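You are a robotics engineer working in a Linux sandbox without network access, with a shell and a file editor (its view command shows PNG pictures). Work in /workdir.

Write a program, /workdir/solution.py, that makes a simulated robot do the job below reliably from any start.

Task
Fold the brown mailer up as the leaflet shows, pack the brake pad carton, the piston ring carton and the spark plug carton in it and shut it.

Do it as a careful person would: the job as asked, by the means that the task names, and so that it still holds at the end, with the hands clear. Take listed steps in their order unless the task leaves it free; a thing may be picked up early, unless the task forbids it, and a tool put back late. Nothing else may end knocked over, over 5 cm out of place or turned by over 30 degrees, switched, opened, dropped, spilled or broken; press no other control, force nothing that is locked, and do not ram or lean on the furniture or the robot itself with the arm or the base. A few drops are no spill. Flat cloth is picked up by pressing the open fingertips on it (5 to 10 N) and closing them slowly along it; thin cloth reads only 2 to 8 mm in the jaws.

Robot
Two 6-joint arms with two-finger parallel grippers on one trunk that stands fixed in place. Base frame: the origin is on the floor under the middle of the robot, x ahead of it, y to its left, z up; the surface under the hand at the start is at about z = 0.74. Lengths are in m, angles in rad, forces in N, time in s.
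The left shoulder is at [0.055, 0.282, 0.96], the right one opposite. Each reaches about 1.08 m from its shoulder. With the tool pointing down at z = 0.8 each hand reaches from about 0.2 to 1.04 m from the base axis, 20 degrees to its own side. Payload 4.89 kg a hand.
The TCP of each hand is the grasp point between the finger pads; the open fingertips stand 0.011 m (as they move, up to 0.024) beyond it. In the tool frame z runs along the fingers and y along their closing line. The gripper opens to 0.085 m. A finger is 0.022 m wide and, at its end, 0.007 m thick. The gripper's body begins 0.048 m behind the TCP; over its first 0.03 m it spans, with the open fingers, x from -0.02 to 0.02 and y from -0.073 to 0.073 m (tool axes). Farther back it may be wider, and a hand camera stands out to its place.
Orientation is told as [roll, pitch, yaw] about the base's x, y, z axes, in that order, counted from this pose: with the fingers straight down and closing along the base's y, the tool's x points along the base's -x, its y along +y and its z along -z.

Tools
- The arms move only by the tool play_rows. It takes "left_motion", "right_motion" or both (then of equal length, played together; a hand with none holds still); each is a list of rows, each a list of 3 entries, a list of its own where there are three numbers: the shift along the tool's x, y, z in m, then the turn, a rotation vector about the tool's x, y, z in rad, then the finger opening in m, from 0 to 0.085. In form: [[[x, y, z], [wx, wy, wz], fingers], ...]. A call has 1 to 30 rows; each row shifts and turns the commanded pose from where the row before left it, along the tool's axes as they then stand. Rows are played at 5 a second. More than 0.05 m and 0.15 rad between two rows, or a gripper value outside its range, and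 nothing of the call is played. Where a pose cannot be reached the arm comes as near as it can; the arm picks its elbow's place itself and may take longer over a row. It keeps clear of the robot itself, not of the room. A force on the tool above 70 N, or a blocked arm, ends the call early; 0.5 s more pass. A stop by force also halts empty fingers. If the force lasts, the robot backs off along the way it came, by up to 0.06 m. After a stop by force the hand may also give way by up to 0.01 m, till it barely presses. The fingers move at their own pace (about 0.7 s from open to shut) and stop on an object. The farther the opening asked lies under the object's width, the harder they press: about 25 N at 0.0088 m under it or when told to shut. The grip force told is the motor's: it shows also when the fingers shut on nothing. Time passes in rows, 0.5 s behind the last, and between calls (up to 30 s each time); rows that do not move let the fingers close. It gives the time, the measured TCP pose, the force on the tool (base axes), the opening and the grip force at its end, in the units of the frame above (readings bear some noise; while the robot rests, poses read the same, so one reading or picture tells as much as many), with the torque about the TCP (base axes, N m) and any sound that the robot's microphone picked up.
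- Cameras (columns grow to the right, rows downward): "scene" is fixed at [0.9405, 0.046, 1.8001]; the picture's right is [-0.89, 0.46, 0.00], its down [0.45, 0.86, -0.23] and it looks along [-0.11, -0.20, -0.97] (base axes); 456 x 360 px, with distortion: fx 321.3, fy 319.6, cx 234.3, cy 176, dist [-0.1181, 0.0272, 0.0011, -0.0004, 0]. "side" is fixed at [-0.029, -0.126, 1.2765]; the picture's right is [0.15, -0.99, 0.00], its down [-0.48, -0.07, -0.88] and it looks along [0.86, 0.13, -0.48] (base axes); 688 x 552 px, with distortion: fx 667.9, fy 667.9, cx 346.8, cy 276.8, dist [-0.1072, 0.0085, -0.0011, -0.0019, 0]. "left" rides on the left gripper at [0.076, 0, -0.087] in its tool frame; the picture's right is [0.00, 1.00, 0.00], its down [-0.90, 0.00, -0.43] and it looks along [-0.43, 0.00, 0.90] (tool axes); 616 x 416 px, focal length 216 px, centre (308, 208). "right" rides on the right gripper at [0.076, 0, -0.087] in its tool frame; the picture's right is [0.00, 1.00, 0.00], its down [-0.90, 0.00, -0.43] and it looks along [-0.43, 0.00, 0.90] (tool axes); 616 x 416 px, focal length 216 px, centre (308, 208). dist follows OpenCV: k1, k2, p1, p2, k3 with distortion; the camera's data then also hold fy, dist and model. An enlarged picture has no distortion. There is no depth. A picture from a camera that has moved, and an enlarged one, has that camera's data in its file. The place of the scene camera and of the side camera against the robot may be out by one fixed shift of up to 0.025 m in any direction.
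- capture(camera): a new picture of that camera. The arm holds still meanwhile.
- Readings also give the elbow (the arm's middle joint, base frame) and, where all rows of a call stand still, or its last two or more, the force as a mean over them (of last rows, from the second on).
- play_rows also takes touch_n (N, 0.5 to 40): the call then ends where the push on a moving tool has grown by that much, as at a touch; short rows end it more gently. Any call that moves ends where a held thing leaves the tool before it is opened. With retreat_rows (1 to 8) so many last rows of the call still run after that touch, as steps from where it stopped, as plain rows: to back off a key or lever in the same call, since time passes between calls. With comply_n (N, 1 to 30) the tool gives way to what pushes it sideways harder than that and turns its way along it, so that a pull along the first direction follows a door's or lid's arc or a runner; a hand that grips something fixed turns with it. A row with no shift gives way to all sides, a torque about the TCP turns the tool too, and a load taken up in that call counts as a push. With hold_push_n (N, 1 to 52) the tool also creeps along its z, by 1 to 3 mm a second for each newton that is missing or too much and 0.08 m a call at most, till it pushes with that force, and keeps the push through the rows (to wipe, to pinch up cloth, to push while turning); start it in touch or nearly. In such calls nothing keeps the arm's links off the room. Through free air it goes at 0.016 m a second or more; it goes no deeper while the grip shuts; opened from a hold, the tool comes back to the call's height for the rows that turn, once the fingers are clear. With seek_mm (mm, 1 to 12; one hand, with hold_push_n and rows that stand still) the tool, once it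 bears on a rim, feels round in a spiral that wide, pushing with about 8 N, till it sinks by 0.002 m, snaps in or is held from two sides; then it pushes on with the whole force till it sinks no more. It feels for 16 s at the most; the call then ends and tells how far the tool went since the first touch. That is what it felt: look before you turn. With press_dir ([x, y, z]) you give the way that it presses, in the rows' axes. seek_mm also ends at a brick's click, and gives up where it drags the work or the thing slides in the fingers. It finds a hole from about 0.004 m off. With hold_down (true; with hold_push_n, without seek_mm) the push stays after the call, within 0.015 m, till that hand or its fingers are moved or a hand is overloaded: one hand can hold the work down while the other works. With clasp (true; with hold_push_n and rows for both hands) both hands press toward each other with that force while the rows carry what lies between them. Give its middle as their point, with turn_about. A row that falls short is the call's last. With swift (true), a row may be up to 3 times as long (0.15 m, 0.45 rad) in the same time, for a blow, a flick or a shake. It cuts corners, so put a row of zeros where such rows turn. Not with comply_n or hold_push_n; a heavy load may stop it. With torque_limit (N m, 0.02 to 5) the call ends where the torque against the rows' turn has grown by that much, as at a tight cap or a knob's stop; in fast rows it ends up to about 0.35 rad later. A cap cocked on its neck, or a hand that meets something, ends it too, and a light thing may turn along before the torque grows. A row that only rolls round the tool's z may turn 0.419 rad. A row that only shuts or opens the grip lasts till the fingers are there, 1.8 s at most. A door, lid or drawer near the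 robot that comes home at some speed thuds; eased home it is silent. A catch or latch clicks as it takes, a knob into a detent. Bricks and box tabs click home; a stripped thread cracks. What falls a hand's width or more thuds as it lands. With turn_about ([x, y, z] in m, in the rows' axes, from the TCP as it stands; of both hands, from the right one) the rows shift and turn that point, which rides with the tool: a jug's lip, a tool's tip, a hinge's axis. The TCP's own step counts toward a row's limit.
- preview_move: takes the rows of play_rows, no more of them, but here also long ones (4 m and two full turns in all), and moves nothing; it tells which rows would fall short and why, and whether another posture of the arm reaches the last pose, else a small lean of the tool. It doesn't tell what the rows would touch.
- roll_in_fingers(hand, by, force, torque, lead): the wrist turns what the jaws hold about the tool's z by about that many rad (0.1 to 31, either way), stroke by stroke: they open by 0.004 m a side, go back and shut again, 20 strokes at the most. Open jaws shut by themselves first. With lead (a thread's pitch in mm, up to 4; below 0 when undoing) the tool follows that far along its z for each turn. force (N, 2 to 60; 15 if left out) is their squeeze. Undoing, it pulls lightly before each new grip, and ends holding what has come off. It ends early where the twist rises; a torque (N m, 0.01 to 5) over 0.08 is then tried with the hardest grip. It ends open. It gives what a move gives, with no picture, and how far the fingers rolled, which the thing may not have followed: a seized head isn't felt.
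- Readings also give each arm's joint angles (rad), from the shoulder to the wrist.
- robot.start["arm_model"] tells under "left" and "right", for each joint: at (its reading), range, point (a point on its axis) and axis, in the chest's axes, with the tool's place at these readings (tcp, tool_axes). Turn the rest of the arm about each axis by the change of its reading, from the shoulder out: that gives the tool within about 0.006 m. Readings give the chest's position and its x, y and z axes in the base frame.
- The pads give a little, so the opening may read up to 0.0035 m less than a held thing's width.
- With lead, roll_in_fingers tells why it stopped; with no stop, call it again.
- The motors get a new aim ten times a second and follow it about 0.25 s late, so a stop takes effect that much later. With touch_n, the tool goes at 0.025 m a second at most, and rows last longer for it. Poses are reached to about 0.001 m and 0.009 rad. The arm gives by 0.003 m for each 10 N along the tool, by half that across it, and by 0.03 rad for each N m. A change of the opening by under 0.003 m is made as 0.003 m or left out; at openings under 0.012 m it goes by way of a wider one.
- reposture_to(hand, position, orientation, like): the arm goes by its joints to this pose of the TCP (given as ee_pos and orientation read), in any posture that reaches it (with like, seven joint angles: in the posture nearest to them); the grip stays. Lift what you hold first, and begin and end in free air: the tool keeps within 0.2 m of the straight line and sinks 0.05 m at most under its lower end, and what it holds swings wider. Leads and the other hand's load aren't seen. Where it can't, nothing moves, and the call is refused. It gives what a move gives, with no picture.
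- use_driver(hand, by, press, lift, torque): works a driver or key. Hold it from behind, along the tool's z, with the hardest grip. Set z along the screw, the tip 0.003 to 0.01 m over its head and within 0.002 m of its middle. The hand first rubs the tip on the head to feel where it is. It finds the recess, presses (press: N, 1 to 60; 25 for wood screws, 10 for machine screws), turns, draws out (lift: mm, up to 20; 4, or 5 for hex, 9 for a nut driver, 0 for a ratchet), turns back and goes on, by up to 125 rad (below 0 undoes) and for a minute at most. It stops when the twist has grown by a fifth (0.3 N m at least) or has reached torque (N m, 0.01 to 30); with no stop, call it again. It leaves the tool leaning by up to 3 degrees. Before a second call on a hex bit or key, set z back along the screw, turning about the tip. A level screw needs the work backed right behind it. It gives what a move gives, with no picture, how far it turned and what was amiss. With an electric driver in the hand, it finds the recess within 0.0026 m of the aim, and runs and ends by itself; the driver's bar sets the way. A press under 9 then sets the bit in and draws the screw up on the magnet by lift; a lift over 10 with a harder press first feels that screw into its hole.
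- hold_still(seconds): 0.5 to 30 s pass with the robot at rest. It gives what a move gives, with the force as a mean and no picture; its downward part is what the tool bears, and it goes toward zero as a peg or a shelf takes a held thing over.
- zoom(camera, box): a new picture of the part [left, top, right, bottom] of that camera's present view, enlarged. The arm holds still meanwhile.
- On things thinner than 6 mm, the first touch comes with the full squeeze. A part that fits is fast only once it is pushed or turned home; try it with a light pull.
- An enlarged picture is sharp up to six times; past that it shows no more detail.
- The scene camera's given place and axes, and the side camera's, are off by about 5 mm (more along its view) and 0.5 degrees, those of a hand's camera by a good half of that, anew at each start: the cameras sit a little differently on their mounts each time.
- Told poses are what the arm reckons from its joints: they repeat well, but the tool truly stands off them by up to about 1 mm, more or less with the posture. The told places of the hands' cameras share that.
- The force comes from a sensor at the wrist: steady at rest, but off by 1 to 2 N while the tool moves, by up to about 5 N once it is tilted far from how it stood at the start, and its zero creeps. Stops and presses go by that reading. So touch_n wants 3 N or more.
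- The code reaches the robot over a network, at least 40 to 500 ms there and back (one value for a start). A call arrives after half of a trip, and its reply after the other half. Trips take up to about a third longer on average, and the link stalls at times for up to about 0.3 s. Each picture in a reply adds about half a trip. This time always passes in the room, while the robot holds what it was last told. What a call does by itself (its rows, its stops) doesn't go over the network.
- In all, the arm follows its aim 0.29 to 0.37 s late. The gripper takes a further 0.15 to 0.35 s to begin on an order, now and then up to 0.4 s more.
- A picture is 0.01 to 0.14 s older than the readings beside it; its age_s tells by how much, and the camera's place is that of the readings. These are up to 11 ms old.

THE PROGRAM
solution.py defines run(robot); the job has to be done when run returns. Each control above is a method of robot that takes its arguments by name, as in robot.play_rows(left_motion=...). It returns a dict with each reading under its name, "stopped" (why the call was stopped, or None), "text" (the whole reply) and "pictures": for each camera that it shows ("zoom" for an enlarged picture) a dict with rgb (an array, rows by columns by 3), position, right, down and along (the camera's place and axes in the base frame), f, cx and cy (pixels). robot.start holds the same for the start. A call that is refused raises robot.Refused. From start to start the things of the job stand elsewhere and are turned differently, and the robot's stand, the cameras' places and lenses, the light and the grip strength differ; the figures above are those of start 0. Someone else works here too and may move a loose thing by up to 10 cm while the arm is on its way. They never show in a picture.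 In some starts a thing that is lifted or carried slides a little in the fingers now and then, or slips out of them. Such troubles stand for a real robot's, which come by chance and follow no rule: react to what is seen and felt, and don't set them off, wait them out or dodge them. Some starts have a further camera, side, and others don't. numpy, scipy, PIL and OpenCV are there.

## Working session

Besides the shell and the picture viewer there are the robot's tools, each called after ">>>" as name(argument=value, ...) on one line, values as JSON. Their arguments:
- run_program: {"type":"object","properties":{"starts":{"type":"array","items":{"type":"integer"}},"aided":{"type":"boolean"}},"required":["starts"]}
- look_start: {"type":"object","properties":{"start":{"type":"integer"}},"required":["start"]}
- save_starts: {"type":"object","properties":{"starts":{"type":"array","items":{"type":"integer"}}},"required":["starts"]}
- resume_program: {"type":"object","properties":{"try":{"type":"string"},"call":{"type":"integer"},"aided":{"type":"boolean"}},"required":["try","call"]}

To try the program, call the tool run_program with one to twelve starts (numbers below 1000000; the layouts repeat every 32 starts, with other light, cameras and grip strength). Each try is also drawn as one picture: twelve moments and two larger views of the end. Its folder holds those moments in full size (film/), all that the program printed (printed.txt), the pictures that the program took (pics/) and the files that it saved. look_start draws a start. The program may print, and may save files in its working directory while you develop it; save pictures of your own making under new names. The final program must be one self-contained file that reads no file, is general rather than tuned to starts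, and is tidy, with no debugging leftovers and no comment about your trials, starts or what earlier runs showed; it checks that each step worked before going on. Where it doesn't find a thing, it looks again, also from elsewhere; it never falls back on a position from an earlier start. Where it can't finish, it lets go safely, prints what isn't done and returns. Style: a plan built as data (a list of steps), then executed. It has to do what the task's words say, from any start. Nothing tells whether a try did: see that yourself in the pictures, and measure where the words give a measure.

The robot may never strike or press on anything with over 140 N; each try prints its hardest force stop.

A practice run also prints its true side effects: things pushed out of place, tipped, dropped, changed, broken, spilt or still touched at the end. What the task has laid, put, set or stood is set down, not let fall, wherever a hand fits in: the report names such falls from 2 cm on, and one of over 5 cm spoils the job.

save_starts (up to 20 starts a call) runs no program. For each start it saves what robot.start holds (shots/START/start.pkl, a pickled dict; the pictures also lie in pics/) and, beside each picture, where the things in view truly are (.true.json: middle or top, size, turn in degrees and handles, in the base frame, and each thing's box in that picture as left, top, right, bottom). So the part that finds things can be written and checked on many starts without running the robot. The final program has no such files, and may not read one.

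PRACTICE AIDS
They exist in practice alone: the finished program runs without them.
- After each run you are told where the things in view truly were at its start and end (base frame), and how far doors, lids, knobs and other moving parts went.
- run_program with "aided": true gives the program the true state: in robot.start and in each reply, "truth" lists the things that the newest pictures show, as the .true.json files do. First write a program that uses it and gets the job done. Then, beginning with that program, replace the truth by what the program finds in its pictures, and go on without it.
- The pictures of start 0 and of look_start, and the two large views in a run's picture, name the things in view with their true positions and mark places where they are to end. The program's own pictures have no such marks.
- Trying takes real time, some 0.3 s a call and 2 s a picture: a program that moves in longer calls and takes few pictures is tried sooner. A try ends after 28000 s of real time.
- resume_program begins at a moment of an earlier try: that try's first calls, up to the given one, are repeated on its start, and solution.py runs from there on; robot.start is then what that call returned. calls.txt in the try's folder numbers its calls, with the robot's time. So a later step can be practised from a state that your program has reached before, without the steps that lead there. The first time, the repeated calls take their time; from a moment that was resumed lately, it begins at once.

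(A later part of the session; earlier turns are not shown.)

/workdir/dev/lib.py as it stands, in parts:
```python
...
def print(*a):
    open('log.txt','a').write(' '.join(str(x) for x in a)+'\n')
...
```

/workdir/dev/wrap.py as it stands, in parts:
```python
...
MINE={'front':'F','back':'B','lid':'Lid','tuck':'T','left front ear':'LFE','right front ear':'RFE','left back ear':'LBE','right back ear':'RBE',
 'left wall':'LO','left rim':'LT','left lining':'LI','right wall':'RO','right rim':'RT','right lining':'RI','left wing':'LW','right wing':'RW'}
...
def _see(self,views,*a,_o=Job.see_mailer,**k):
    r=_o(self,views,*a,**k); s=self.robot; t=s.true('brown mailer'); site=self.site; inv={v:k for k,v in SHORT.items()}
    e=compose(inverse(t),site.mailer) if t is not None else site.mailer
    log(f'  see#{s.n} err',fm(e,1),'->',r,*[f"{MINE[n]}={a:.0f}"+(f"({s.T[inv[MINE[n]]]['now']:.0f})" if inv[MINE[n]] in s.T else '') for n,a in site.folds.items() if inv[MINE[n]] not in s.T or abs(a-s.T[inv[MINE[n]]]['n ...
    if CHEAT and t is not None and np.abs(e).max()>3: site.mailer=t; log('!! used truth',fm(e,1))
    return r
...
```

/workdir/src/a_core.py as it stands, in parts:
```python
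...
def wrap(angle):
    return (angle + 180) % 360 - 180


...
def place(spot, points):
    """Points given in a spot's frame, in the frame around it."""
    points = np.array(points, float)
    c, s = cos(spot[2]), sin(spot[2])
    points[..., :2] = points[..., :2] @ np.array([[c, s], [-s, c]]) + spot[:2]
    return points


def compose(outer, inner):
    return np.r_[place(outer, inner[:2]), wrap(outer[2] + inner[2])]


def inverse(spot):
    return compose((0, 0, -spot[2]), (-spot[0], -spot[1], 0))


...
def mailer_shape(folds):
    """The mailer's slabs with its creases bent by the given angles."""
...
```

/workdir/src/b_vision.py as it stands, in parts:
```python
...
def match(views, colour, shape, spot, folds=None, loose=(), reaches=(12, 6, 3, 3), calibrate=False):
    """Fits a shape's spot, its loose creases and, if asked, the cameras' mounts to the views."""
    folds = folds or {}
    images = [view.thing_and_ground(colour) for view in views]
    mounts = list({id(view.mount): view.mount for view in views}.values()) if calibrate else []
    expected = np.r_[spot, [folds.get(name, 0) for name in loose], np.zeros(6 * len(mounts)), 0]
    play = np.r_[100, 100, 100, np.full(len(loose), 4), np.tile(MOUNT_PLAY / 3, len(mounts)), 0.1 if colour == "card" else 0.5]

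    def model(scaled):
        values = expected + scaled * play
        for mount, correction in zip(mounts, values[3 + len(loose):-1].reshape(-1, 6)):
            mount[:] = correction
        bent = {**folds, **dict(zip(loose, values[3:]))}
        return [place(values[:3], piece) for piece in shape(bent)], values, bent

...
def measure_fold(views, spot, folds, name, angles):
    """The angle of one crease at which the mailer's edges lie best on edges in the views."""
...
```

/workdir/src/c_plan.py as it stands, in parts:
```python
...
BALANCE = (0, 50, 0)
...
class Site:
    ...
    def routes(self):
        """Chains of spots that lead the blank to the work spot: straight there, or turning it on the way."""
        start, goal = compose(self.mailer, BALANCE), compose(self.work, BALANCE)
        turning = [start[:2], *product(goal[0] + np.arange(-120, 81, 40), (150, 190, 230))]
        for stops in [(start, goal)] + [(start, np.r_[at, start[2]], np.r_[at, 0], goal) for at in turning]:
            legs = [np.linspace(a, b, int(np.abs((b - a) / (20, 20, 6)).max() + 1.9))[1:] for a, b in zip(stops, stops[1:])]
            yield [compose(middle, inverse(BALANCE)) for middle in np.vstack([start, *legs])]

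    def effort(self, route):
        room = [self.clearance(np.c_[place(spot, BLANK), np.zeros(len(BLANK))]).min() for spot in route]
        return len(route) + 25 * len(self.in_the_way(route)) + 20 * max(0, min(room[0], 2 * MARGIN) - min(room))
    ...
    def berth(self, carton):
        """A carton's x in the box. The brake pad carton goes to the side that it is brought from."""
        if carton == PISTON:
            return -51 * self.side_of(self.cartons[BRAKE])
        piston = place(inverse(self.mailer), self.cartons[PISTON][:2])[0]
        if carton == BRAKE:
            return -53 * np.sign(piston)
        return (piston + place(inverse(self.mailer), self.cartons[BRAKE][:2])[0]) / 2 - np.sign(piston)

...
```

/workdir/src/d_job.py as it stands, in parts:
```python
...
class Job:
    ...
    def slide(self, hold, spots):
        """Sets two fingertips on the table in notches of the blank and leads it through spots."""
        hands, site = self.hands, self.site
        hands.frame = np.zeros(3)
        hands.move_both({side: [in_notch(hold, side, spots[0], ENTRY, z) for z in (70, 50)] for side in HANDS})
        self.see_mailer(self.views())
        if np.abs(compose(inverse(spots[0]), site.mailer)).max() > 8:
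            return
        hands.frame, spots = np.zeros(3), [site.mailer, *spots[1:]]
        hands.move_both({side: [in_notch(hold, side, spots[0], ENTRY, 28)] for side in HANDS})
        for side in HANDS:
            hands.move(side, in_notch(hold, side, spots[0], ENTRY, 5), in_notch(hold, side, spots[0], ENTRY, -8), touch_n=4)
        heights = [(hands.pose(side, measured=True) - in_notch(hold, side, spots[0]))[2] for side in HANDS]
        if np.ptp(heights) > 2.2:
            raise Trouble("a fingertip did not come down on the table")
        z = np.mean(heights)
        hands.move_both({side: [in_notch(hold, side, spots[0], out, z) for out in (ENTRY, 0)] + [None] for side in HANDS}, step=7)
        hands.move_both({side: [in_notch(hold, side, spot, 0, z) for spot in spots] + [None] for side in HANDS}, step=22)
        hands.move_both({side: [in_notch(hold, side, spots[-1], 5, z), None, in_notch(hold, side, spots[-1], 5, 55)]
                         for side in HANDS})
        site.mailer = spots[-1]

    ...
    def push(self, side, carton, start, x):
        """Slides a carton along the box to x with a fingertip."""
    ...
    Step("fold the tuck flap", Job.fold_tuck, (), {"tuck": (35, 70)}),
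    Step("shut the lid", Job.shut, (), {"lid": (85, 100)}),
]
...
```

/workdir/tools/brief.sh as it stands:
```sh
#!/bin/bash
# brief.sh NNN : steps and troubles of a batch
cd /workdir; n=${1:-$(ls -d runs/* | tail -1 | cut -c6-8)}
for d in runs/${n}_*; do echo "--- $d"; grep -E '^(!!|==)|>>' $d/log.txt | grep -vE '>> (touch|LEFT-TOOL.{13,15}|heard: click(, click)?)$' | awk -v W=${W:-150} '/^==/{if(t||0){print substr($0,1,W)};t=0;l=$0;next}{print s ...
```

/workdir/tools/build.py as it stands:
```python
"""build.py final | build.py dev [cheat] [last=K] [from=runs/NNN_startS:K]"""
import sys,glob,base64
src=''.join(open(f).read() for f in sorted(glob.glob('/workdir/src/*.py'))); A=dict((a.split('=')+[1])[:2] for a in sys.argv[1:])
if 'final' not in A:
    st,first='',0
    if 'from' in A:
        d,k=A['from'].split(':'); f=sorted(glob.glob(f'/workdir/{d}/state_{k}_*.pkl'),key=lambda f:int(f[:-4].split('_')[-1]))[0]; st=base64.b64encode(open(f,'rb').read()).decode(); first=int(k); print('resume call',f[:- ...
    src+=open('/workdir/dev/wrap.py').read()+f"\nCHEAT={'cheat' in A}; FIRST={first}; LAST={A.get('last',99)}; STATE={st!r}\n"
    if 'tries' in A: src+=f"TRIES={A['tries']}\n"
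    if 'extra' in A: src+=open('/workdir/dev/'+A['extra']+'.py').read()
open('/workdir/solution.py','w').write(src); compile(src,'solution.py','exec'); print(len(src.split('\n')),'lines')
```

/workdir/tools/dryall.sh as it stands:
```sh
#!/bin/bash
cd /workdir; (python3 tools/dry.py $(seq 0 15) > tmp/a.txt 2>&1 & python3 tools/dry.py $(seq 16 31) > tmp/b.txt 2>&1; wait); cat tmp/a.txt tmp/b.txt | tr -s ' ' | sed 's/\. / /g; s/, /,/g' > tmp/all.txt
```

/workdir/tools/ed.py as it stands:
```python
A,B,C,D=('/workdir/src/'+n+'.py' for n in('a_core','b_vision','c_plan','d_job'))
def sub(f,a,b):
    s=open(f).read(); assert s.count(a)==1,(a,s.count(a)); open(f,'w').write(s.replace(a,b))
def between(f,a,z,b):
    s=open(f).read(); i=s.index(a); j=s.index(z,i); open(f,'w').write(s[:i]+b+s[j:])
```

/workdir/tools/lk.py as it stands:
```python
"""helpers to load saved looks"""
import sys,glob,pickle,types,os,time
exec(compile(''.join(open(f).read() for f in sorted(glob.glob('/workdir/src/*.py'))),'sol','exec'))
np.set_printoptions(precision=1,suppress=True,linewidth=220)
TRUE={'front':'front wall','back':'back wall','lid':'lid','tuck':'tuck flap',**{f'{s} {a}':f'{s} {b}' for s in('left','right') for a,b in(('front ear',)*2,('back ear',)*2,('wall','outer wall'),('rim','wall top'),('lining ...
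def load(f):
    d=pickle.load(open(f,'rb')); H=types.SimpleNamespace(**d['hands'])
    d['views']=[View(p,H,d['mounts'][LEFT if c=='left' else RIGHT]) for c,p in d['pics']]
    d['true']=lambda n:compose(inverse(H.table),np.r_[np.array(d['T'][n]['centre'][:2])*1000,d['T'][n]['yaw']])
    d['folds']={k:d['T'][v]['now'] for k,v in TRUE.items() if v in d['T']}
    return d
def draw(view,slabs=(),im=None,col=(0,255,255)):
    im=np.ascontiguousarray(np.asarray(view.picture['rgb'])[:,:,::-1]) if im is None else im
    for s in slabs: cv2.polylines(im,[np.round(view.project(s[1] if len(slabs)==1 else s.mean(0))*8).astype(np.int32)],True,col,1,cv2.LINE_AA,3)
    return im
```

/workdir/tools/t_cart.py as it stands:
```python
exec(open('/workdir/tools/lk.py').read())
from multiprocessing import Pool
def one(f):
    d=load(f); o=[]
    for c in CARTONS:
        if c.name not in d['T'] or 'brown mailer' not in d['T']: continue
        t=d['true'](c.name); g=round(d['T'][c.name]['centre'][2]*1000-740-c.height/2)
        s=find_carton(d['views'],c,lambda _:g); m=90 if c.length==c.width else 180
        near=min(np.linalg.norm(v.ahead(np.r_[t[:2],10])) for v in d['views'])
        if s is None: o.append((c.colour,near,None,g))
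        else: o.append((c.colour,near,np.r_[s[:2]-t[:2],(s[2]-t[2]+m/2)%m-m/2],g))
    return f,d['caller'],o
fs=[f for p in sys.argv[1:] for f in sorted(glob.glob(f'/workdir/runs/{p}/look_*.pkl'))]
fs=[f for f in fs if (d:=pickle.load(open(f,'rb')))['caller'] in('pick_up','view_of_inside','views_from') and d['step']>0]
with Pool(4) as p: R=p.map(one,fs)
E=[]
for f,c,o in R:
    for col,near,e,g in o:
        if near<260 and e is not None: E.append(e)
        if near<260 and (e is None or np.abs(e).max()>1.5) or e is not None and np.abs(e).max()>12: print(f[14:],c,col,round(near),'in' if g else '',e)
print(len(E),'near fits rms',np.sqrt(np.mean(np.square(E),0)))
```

```bash
cd /workdir && sed -n 1,48p runs/055_start30/log.txt | grep -vE 'cartons#|pick_up|set_down' | cut -c1-170; echo; grep -E 'slide.*@' runs/055_start6/log.txt | head -12 | cut -c1-170
```

```text
#2 views_from L 230,66,306.1 F2,0,-1 g0.0 R 600,46,286.3 F0,-1,1 g0.0 | 
#5 views_from L 359,163,204.0 F-0,-0,0 g0.0 R 557,86,189.4 F0,0,0 g0.0 | 
== 0 find the things #0-7 t12 @-0,-1,1
#14 park L 56,381,25.3 F1,0,-1 g52.0/32N | bra@-433,197,98z31 tilt1
#18 views_from L 360,175,204.7 F0,0,0 g0.0 ERR-0,-3,1 R 558,86,189.3 F0,0,-0 g0.0 | 
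  see#20 err 0.4,0.8,-0.6 -> 501
#21 slide L 333,276,51.0 F-0,0,0 g0.0 R 621,239,53.8 F-0,1,-0 g0.0 | 
  see#23 err 1.0,0.6,-0.5 -> 241
#24 slide L 334,275,29.2 F0,0,0 g0.0 R 621,239,31.7 F-0,0,-1 g0.0 | 
#25 slide L 334,275,-0.6 F-1,-0,2 g0.0 ERR-0,-1,7 |  >> touch
#26 slide R 622,239,3.2 F-0,1,1 g0.0 ERR-0,-0,8 |  >> touch
#27 slide L 357,264,-0.6 F-0,0,-0 g0.0 R 596,233,3.2 F0,1,-1 g0.0 | 
#28 slide L 169,195,-0.6 F-0,-0,0 g0.0 R 411,194,3.3 F1,0,1 g0.0 | @-145,-79,11
#29 slide L 165,197,54.5 F0,0,0 g0.0 R 416,196,57.9 F-0,1,-1 g0.0 | 
#30 views_from L 184,123,203.9 F-0,0,0 g0.0 R 383,85,189.0 F-0,-0,-0 g0.0 | 
  see#32 err 0.1,0.6,-0.2 -> 384
#33 slide L 154,189,50.1 F-0,0,1 g0.0 R 443,208,50.1 F0,-0,-0 g0.0 | 
  see#35 err 0.9,0.4,-0.1 -> 231
#36 slide L 154,188,27.2 F0,-0,0 g0.0 R 443,208,28.1 F-0,0,0 g0.0 | 
#37 slide L 154,188,-0.6 F-1,-0,2 g0.0 ERR0,-1,7 |  >> touch
#38 slide R 443,209,-0.3 F0,-0,1 g0.0 ERR-0,0,8 |  >> touch
#39 slide L 179,181,-0.3 F-0,0,0 g0.0 R 420,198,-0.2 F0,-0,-0 g0.0 | 
#40 slide L 169,195,0.0 F-0,-0,0 g0.0 R 411,195,-0.4 F2,0,3 g0.0 | 
#41 slide L 164,196,54.9 F0,-0,0 g0.0 R 416,197,54.5 F0,-0,-0 g0.0 | 
#42 views_from L 184,124,204.1 F0,-0,0 g0.0 R 382,85,188.0 F-0,-0,-0 g0.0 | 
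  see#44 err -0.3,-0.3,-0.2 -> 386
#45 slide L 153,190,50.5 F0,0,1 g0.0 R 443,209,50.2 F0,0,0 g0.0 | 
  see#47 err 0.7,-0.5,-0.0 -> 234
#48 slide L 154,189,28.0 F-0,1,0 g0.0 R 444,209,27.6 F0,-0,0 g0.0 | 
#49 slide L 153,190,-0.7 F-0,0,2 g0.0 ERR-0,0,7 |  >> touch
#50 slide R 443,209,-0.3 F0,0,2 g0.0 ERR0,-0,8 |  >> touch
#51 slide L 179,182,-0.3 F-0,0,0 g0.0 R 419,198,-0.2 F0,-0,-0 g0.0 | 
#52 slide L 170,195,-0.1 F-0,-0,1 g0.0 R 410,194,-0.3 F1,-0,0 g0.0 | @-3,-0,0
#53 slide L 165,196,54.7 F-0,0,-0 g0.0 R 415,197,55.0 F0,-0,-0 g0.0 | 
#54 views_from L 184,123,204.1 F-0,0,0 g0.0 R 382,86,189.2 F0,-0,-0 g0.0 | 

#41 slide L 283,26,-0.7 F-1,1,1 g0.0 R 590,287,3.8 F2,-0,-0 g0.0 | @29,-37,51
#42 slide L 279,23,54.5 F0,1,1 g0.0 R 593,292,59.1 F0,-0,-0 g0.0 | @31,-36,51
#53 slide L 152,33,-0.1 F0,1,0 g0.0 R 463,181,-0.2 F2,-2,4 g0.0 | @3,-62,47
#54 slide L 155,22,-0.3 F0,1,0 g0.0 R 458,186,-0.2 F1,-3,3 g0.0 | @1,-68,48
#92 slide L 205,195,2.1 F2,3,5 g0.0 ERR1,-0,3 R 445,195,-0.1 F1,-0,-0 g0.0 | @86,-60,40
#93 slide L 200,196,54.6 F-0,0,-0 g0.0 R 450,196,54.8 F-0,-0,-1 g0.0 | @83,-62,40
#104 slide L 205,195,0.8 F1,2,4 g0.0 R 446,194,0.0 F-0,0,0 g0.0 | @9,-7,3
#105 slide L 199,196,55.1 F0,1,0 g0.0 R 450,196,54.6 F0,-0,-1 g0.0 | @6,-7,3
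#128 slide L 205,195,0.3 F-0,2,1 g0.0 R 446,194,-0.2 F0,-0,-0 g0.0 | @2,0,-0
== 1 slide the mailer to the table's edge #7-304 t525 @-0,-0,0
```

```bash
cd /workdir && ls runs/055_start30/pics | sed -n 1,400p | grep -E '^0(2[6-9]|3[7-9]|4[01])' | tr '\n' ' '; sed -n 38,41p runs/055_start30/calls.txt | cut -c1-200; grep -E '^#.* slide' runs/055_start30/log.txt | awk 'NR%7==6' | cut -c1-120 | head -12;  grep -E '^#.* slide' runs/055_start0/log.txt runs/055_start10/log.txt | awk 'NR%7==6' | cut -c1-150
```

```text
026_right.json 026_right.png 028_left.json 028_left.png 029_right.json 029_right.png 040_left.json 040_left.png 041_right.json 041_right.png 38 68.8 s play_rows
39 70.7 s play_rows
40 72.1 s play_rows
41 73.7 s play_rows
#28 slide L 169,195,-0.6 F-0,-0,0 g0.0 R 411,194,3.3 F1,0,1 g0.0 | @-145,-79,11
#40 slide L 169,195,0.0 F-0,-0,0 g0.0 R 411,195,-0.4 F2,0,3 g0.0 | 
#52 slide L 170,195,-0.1 F-0,-0,1 g0.0 R 410,194,-0.3 F1,-0,0 g0.0 | @-3,-0,0
#64 slide L 169,195,-0.2 F-0,-0,-0 g0.0 R 411,195,-0.2 F0,0,-0 g0.0 | 
#76 slide L 170,195,-0.5 F-0,-0,0 g0.0 R 410,195,-0.2 F0,0,0 g0.0 | 
#88 slide L 169,195,-0.1 F-0,-0,0 g0.0 R 411,195,-0.1 F-0,-0,0 g0.0 | 
#100 slide L 170,195,-0.4 F-0,0,0 g0.0 R 411,195,-0.4 F-0,-0,-0 g0.0 | 
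#112 slide L 170,195,-0.4 F-0,-0,-0 g0.0 R 411,194,-0.3 F0,0,-0 g0.0 | 
#124 slide L 169,194,-0.4 F-0,-0,0 g0.0 R 410,195,-0.3 F0,-0,-0 g0.0 | 
#136 slide L 169,195,0.1 F0,0,0 g0.0 R 410,195,-0.4 F0,0,0 g0.0 | 
#148 slide L 170,194,-0.5 F0,-0,1 g0.0 R 411,195,-0.4 F0,0,-0 g0.0 | 
#164 slide L 169,194,0.0 F0,-0,0 g0.0 R 410,195,-0.3 F0,-0,-0 g0.0 | 
runs/055_start0/log.txt:#41 slide L 215,195,-0.3 F-0,1,-1 g0.0 R 456,195,2.1 F2,-1,4 g0.0 ERR0,0,3 | @6,-28,17
runs/055_start0/log.txt:#53 slide L 215,195,-0.2 F0,0,-0 g0.0 R 455,195,-0.6 F1,-0,-1 g0.0 | @-14,-5,2
runs/055_start10/log.txt:#41 slide L 294,194,-0.5 F0,0,-1 g0.0 R 536,195,2.8 F1,2,2 g0.0 | @-66,-89,-7
```

```bash
cd /workdir && ls runs/055_start30/pics | grep png | tr '\n' ' ' | cut -c1-600; python3 -c "
import cv2,numpy as np
d='runs/055_start30/pics/'
ims=[cv2.resize(cv2.imread(d+n+'.png')[150:290,210:410],None,fx=3,fy=3,interpolation=cv2.INTER_CUBIC) for n in('028_left','029_right','040_left','041_right')]
cv2.imwrite('tmp/m.png',np.vstack([np.hstack(ims[:2]),np.hstack(ims[2:])]))"
```

```text
000_left.png 000_right.png 000_scene.png 000_side.png 001_scene.png 003_left.png 005_right.png 008_left.png 009_right.png 012_left.png 025_left.png 026_right.png 028_left.png 029_right.png 040_left.png 041_right.png 044_left.png 045_right.png 055_left.png 056_right.png 058_left.png 060_right.png 070_left.png 071_right.png 074_left.png 075_right.png 085_left.png 086_right.png 088_left.png 089_right.png 099_left.png 100_right.png 103_left.png 104_right.png 113_left.png 114_right.png 117_left.png 118_right.png 127_left.png 128_right.png 131_left.png 132_right.png 141_left.png 142_right.png 144_le
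```

View /workdir/tmp/m.png

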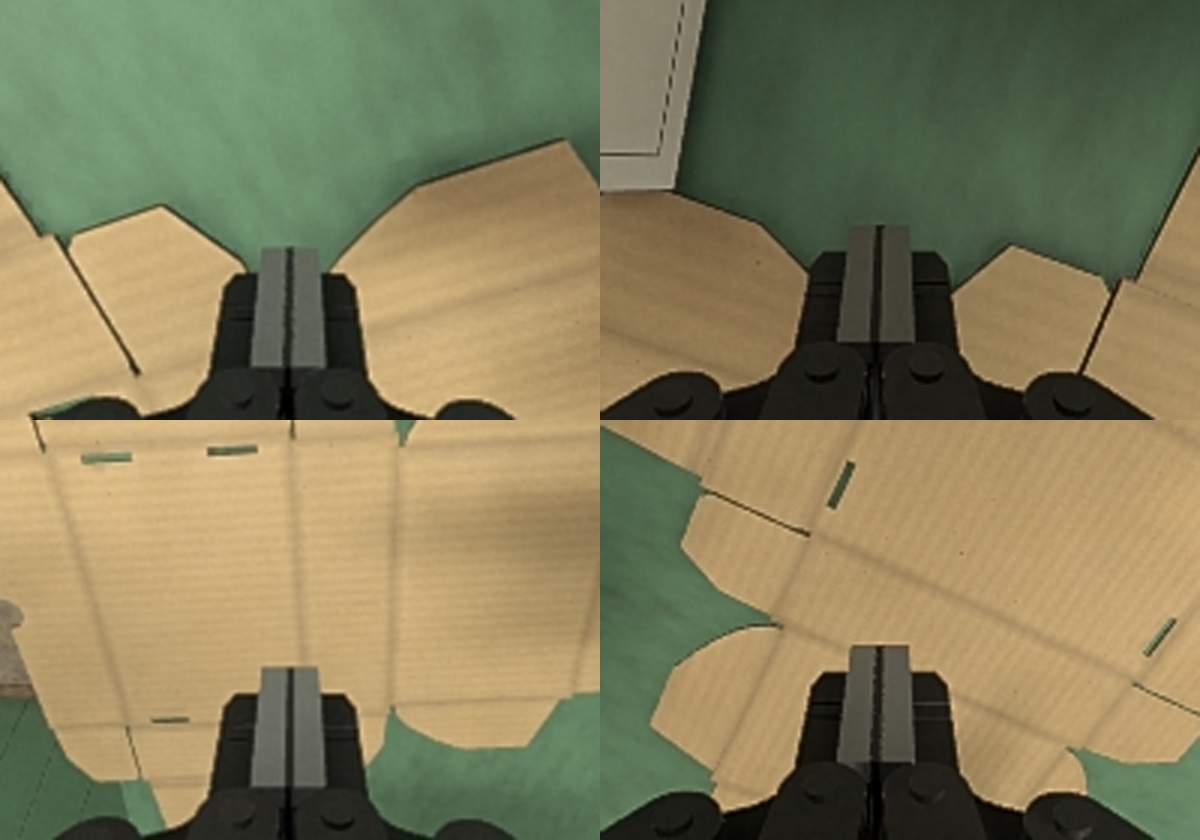

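```bash
cd /workdir && grep -E 'see#|^==' runs/055_start0/log.txt | sed -n '9,$p' | cut -c1-150; grep -E 'see#' runs/055_start10/log.txt | sed -n '5,$p' | cut -c1-110
```

```text
== 1 slide the mailer to the table's edge #7-60 t98 @0,-0,0
  see#73 err -0.3,-0.0,-0.1 -> 274
== 2 raise the back wall #60-73 t128 B=58 LW=11 @0,0,0
  see#83 err -0.4,-0.4,-0.0 -> 199 B=90(159)
== 3 crease the back wall #73-83 t159 B=159 LBE=-32 RBE=-32 LW=11 @0,0,0
  see#95 err 0.1,-0.6,-0.5 -> 219
== 4 raise the front wall #83-95 t182 F=70 B=89 LBE=-32 RBE=-32 LW=11 @-0,1,0
  see#107 err -0.2,0.6,-0.4 -> 261 RBE=87(84)
== 5 fold in the right ears #95-107 t212 F=60 B=80 RFE=84 LBE=-31 RBE=84 LW=11 @0,-1,0
  see#119 err -0.2,0.6,-0.5 -> 307 RBE=87(84)
== 6 fold in the left ears #107-119 t241 F=70 B=79 LFE=89 RFE=84 LBE=83 RBE=84 LW=11 @0,-1,1
  see#143 err 0.2,-0.1,0.2 -> 258 RBE=87(84)
== 7 roll the left wall over and lock it #119-143 t290 F=88 B=88 LFE=90 RFE=84 LBE=90 RBE=84 LO=89 LT=89 LI=90 LW=11 @-0,0,-0
  see#163 err -0.3,0.4,0.6 -> 235 RT=90(94) RI=90(85)
== 8 roll the right wall over and lock it #143-163 t324 F=88 B=88 LFE=90 RFE=90 LBE=90 RBE=90 LO=90 LT=88 LI=92 RO=90 RT=94 RI=85 LW=11 @0,-0,-1
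  see#176 err 0.2,1.2,0.3 -> 133 RT=90(94) RI=90(85)
  see#182 err 0.3,0.5,0.4 -> 140 RT=90(94) RI=90(85)
  see#185 err -0.4,-0.1,0.6 -> 242 RT=90(94) RI=90(85)
== 9 pack the piston ring carton #163-185 t364 F=89 B=89 LFE=90 RFE=90 LBE=90 RBE=90 LO=90 LT=88 LI=92 RO=90 RT=94 RI=85 LW=11 @0,0,-1
  see#197 err 0.2,0.5,0.4 -> 142 RT=90(94) RI=90(85)
  see#203 err -0.0,0.6,0.4 -> 142 RT=90(94) RI=90(85)
  see#206 err -0.6,-0.0,0.5 -> 229 RT=90(94) RI=90(85)
== 10 pack the brake pad carton #185-206 t399 F=89 B=89 LFE=90 RFE=90 LBE=90 RBE=90 LO=90 LT=88 LI=92 RO=90 RT=94 RI=85 LW=11 @1,0,-1
  see#218 err -2.0,0.0,0.1 -> 133 RT=90(94) RI=90(85)
  see#221 err -0.5,0.0,0.5 -> 258 RT=90(94) RI=90(85)
== 11 pack the spark plug carton #206-221 t424 F=89 B=89 LFE=90 RFE=90 LBE=90 RBE=90 LO=90 LT=88 LI=92 RO=90 RT=94 RI=85 LW=11 @0,-0,-1
  see#230 err -0.2,-0.2,-0.2 -> 234 RT=90(94) RI=90(85) RW=96(90)
== 12 fold the lid's right wing #221-230 t445 F=89 B=90 LFE=90 RFE=90 LBE=90 RBE=90 LO=90 LT=88 LI=92 RO=90 RT=94 RI=85 LW=11 RW=90 @0,0,0
  see#239 err 0.2,0.5,-0.4 -> 286 RT=90(94) RI=90(85) RW=96(90) LW=87(90)
== 13 fold the lid's left wing #230-239 t468 F=89 B=90 LFE=90 RFE=90 LBE=90 RBE=90 LO=90 LT=88 LI=92 RO=90 RT=94 RI=85 LW=90 RW=90 @-0,-1,0
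  see#254 err -0.2,0.3,-0.2 -> 331 RT=90(94) RI=90(85) RW=96(90) LW=87(90) T=48(53)
== 14 fold the tuck flap #239-254 t497 F=90 B=90 T=53 LFE=90 RFE=90 LBE=90 RBE=90 LO=90 LT=88 LI=92 RO=90 RT=94 RI=85 LW=90 RW=90 @0,-0,0
  see#272 err 0.1,0.1,-0.1 -> 414 RT=90(94) RI=90(85) RW=96(90) LW=87(90) Lid=84(91)
  see#277 err 0.0,0.3,-0.1 -> 389 RT=90(94) RI=90(85) RW=96(90) LW=87(90) Lid=84(91)
  see#287 err 0.1,0.2,-0.1 -> 380 RT=90(94) RI=90(85) RW=96(90) LW=87(90) Lid=84(91)
== 15 shut the lid #254-287 t560 F=89 B=91 Lid=91 T=88 LFE=90 RFE=90 LBE=90 RBE=90 LO=90 LT=88 LI=92 RO=90 RT=94 RI=85 LW=90 RW=90 @-0,-0,0
  see#48 err -0.8,0.4,0.1 -> 399
  see#61 err 0.1,0.2,0.3 -> 188
  see#71 err 0.3,0.9,0.5 -> 171 B=91(158)
  see#83 err -0.0,-0.4,-0.0 -> 156
  see#95 err 0.5,-0.3,0.0 -> 228
  see#107 err -0.1,0.6,0.1 -> 230 LBE=81(85)
  see#132 err -0.6,0.4,-0.2 -> 217
  see#152 err -0.6,-0.4,-0.2 -> 212 RT=90(94) RI=90(86)
  see#164 err -2.0,0.4,0.2 -> 120 RT=90(94) RI=90(86)
  see#170 err -2.5,1.1,0.2 -> 133 RT=90(94) RI=90(86)
  see#173 err -1.1,0.4,-0.1 -> 213 RT=90(94) RI=90(86)
  see#187 err -2.0,0.7,0.1 -> 127 RT=90(94) RI=90(86)
  see#193 err -2.4,0.7,0.0 -> 137 RT=90(94) RI=90(86)
  see#196 err -1.1,-0.2,-0.3 -> 216 RT=90(94) RI=90(86)
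  see#208 err -0.3,0.3,0.1 -> 133 RT=90(94) RI=90(86)
  see#211 err -1.2,-0.0,-0.2 -> 215 RT=90(94) RI=90(86)
  see#220 err -0.9,0.3,-0.3 -> 227 RT=90(94) RI=90(86)
  see#229 err -1.4,0.6,-1.0 -> 285 RT=90(94) RI=90(86) LW=84(91)
  see#244 err -0.8,-0.2,0.1 -> 324 RT=90(94) RI=90(86) LW=84(91)
  see#262 err -1.2,0.5,0.2 -> 321 RT=90(93) RI=90(86) LW=84(91) Lid=84(91)
  see#267 err -1.2,0.5,0.3 -> 333 RT=90(93) RI=90(86) LW=84(91) Lid=84(91)
  see#277 err -1.0,0.3,0.1 -> 276 RT=90(93) RI=90(86) LW=84(91) Lid=84(91)
```

```bash
cd /workdir && cat > tmp/t3.py <<'E'
exec(open('/workdir/tools/lk.py').read())
ims=[]
for f in ('055_start0','055_start10','054_start4','053_start4'):
    f=sorted(glob.glob(f'/workdir/runs/{f}/look_*.pkl'))[-1 if f[:3]!='053' else -7]
    d=load(f); t=d['true']('brown mailer'); F={**d['site']['folds'],'tuck':90}
    a=measure_fold(d['views'],t,F,'lid',np.arange(-9,104,3)); b=measure_fold(d['views'],t,{**d['folds']},'lid',np.arange(-9,104,3))
    m=match(d['views'],'card',mailer_shape,t,{**F,'lid':a},('front','back','lid'))
    print(f[14:],d['folds']['lid'],a,b,round(m.folds['lid']),{k:round(v) for k,v in F.items() if abs(v-90)>3})
    if len(ims)<1: ims.append(np.hstack([draw(v,[place(t,s) for s in mailer_shape({**F,'lid':a})][3:5])[30:200,x:x+230] for v,x in zip(d['views'],(0,386))]))
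cv2.imwrite('/workdir/tmp/m.png',cv2.resize(np.vstack(ims),None,fx=2.5,fy=2.5))
E
python3 tmp/t3.py
```

```text
055_start0/look_287.pkl 91.1 84 84 84 {'right wing': 96, 'lid': 84}
055_start10/look_277.pkl 91.1 84 84 85 {'left wing': 84, 'lid': 84}
054_start4/look_287.pkl 91.3 81 84 85 {'left wall': 86, 'right wall': 85, 'left wing': 96, 'lid': 97}
053_start4/look_263.pkl 74.0 75 72 75 {'left wall': 86, 'right wall': 85}
```

View /workdir/tmp/m.png

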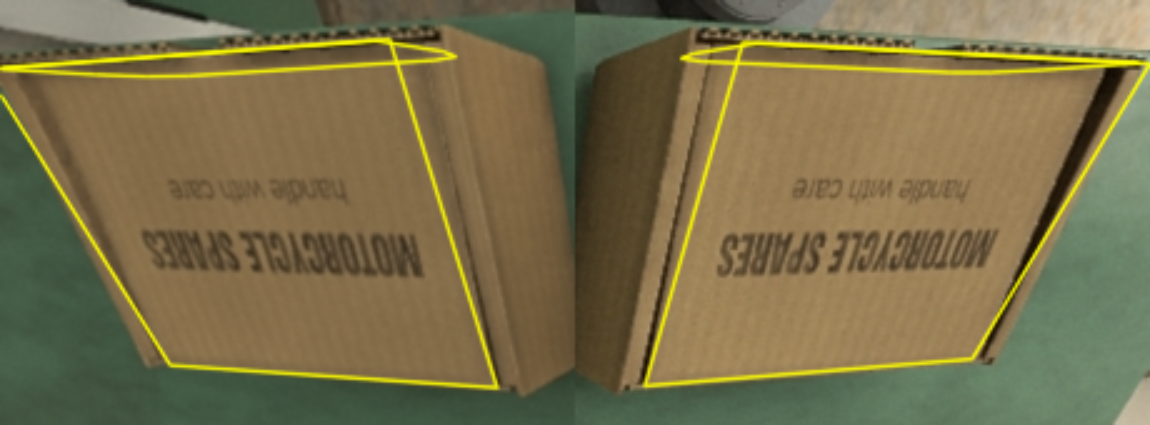

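```bash
cd /workdir && cat > tools/t_mail.py <<'E'
exec(open('/workdir/tools/lk.py').read())
from multiprocessing import Pool
def one(f):
    d=load(f); t=d['true']('brown mailer'); F={k:v for k,v in d['folds'].items() if abs(v)>15}
    if F.get('back',0)>120: F['back']=90
    F={k:(90 if abs(v-90)<6 and k[:4] in('left','righ') else v) for k,v in F.items() if v>0}
    m=match(d['views'],'card',mailer_shape,t+(3,-3,1),F,[n for n in('front','back','lid') if n in F])
    return d['caller'],min(d['step'],9)//3,np.r_[compose(inverse(t),m.spot),m.support]
fs=[f for p in sys.argv[1:] for f in sorted(glob.glob(f'/workdir/runs/{p}/look_*.pkl'))]
fs=[f for f in fs if (d:=pickle.load(open(f,'rb')))['caller'] in('stand_by','view_of_inside')]
with Pool(4) as p: R=p.map(one,fs)
for k in sorted({r[:2] for r in R}):
    E=np.array([r[2] for r in R if r[:2]==k]); print(k,len(E),'mean',E.mean(0),'sd',E.std(0),'max',np.abs(E).max(0)[:3])
E
python3 tools/t_mail.py 055_start0 055_start10 054_start4
cat > tmp/e.py <<'E'
exec(open('/workdir/tools/ed.py').read())
sub(B,'0.1 if colour == "card" else 0.5]','0.1 if calibrate else 0.5]')
sub(D,'{"lid": (85, 100)}','{"lid": (80, 104)}')
sub(D,'z = np.mean(heights)','z = np.mean(heights) - 0.7')
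between(C,'''        """Chains of spots that lead''','''            legs = ''','''        """Chains of spots that lead the blank to the work spot: straight there, or turning it on the way.

        The fingers have play in the notches, so each chain overshoots sideways and ends with a straight push.
        """
        start, goal = compose(self.mailer, BALANCE), compose(self.work, BALANCE)
        end = [goal + (np.clip(goal[0] - start[0], -8, 8), 30, 0), goal]
        turning = [start[:2], *product(goal[0] + np.arange(-120, 81, 40), (150, 190, 230))]
        for stops in [(start, *end)] + [(start, np.r_[at, start[2]], np.r_[at, 0], *end) for at in turning]:
''')
E
python3 tmp/e.py; python3 tools/t_mail.py 055_start0 055_start10 054_start4
```

```text
('stand_by', 0) 4 mean [ -0.3   0.2   0.  329.5] sd [  0.3   0.1   0.2 104.6] max [0.8 0.4 0.3]
('stand_by', 1) 6 mean [  0.   -0.   -0.1 207.5] sd [ 0.3  0.6  0.3 36.2] max [0.5 0.9 0.5]
('stand_by', 2) 6 mean [ -0.3   0.3   0.  242. ] sd [ 0.3  0.4  0.4 32.1] max [0.7 0.6 0.6]
('stand_by', 3) 31 mean [ -0.3   0.   -0.  284. ] sd [ 0.6  0.3  0.4 64.7] max [1.4 0.9 1. ]
('view_of_inside', 3) 15 mean [ -0.7   0.4   0.2 146.9] sd [ 1.2  0.4  0.1 25. ] max [2.6 1.1 0.4]
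('stand_by', 0) 4 mean [ -0.4   0.    0.1 333.5] sd [  0.3   0.1   0.2 107.9] max [0.8 0.1 0.4]
('stand_by', 1) 6 mean [ -0.2   0.   -0.1 204.7] sd [ 0.3  0.6  0.3 37.4] max [0.6 1.  0.5]
('stand_by', 2) 6 mean [ -0.4   0.3   0.  253.3] sd [ 0.4  0.4  0.3 20.9] max [1.  0.7 0.6]
('stand_by', 3) 31 mean [ -0.3   0.   -0.  297.4] sd [ 0.6  0.4  0.4 65.3] max [1.5 0.9 1.1]
('view_of_inside', 3) 15 mean [ -0.5   1.1   0.2 195.5] sd [1.  0.6 0.1 4.5] max [2.4 2.  0.4]
```

```bash
cd /workdir && cat > tmp/e.py <<'E'
exec(open('/workdir/tools/ed.py').read())
sub(C,'return -51 * self','return -50 * self'); sub(C,'return -53 * np','return -52 * np')
sub('/workdir/dev/wrap.py',"abs(a-s.T[inv[MINE[n]]]['now'])>3])","abs(a-s.T[inv[MINE[n]]]['now'])>6])")
E
python3 tmp/e.py; STEPS=2 tools/dryall.sh >/dev/null 2>&1; grep -vE 'stand_by.*mailer 2$|^[0-9]|calls' tmp/all.txt | head -20;  python3 tools/build.py dev tries=2
```

```text
 #15 t33 pick_up:1118<park:1138 reach 26 fixed 11 mailer 28
 #16 t34 pick_up:1121<park:1138 reach 26 fixed 12 mailer 32
 #13 t33 slide:1149<<lambda>:61 reach 13 fixed 29
 #34 t68 slide:1156<<lambda>:61 q7 36 fixed 7 mailer 14
 #35 t70 slide:1161<<lambda>:61 q7 36 fixed 7 mailer 2
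 #32 t64 slide:1154<<lambda>:61 q7 36 fixed 14 mailer 30
 #34 t67 slide:1156<<lambda>:61 q7 36 fixed 7 mailer 14
 #35 t69 slide:1161<<lambda>:61 q7 36 fixed 7 mailer 2
 #13 t34 slide:1149<<lambda>:61 reach 14
 #21 t50 slide:1149<<lambda>:61 reach 14 q7 38
1629 lines
```

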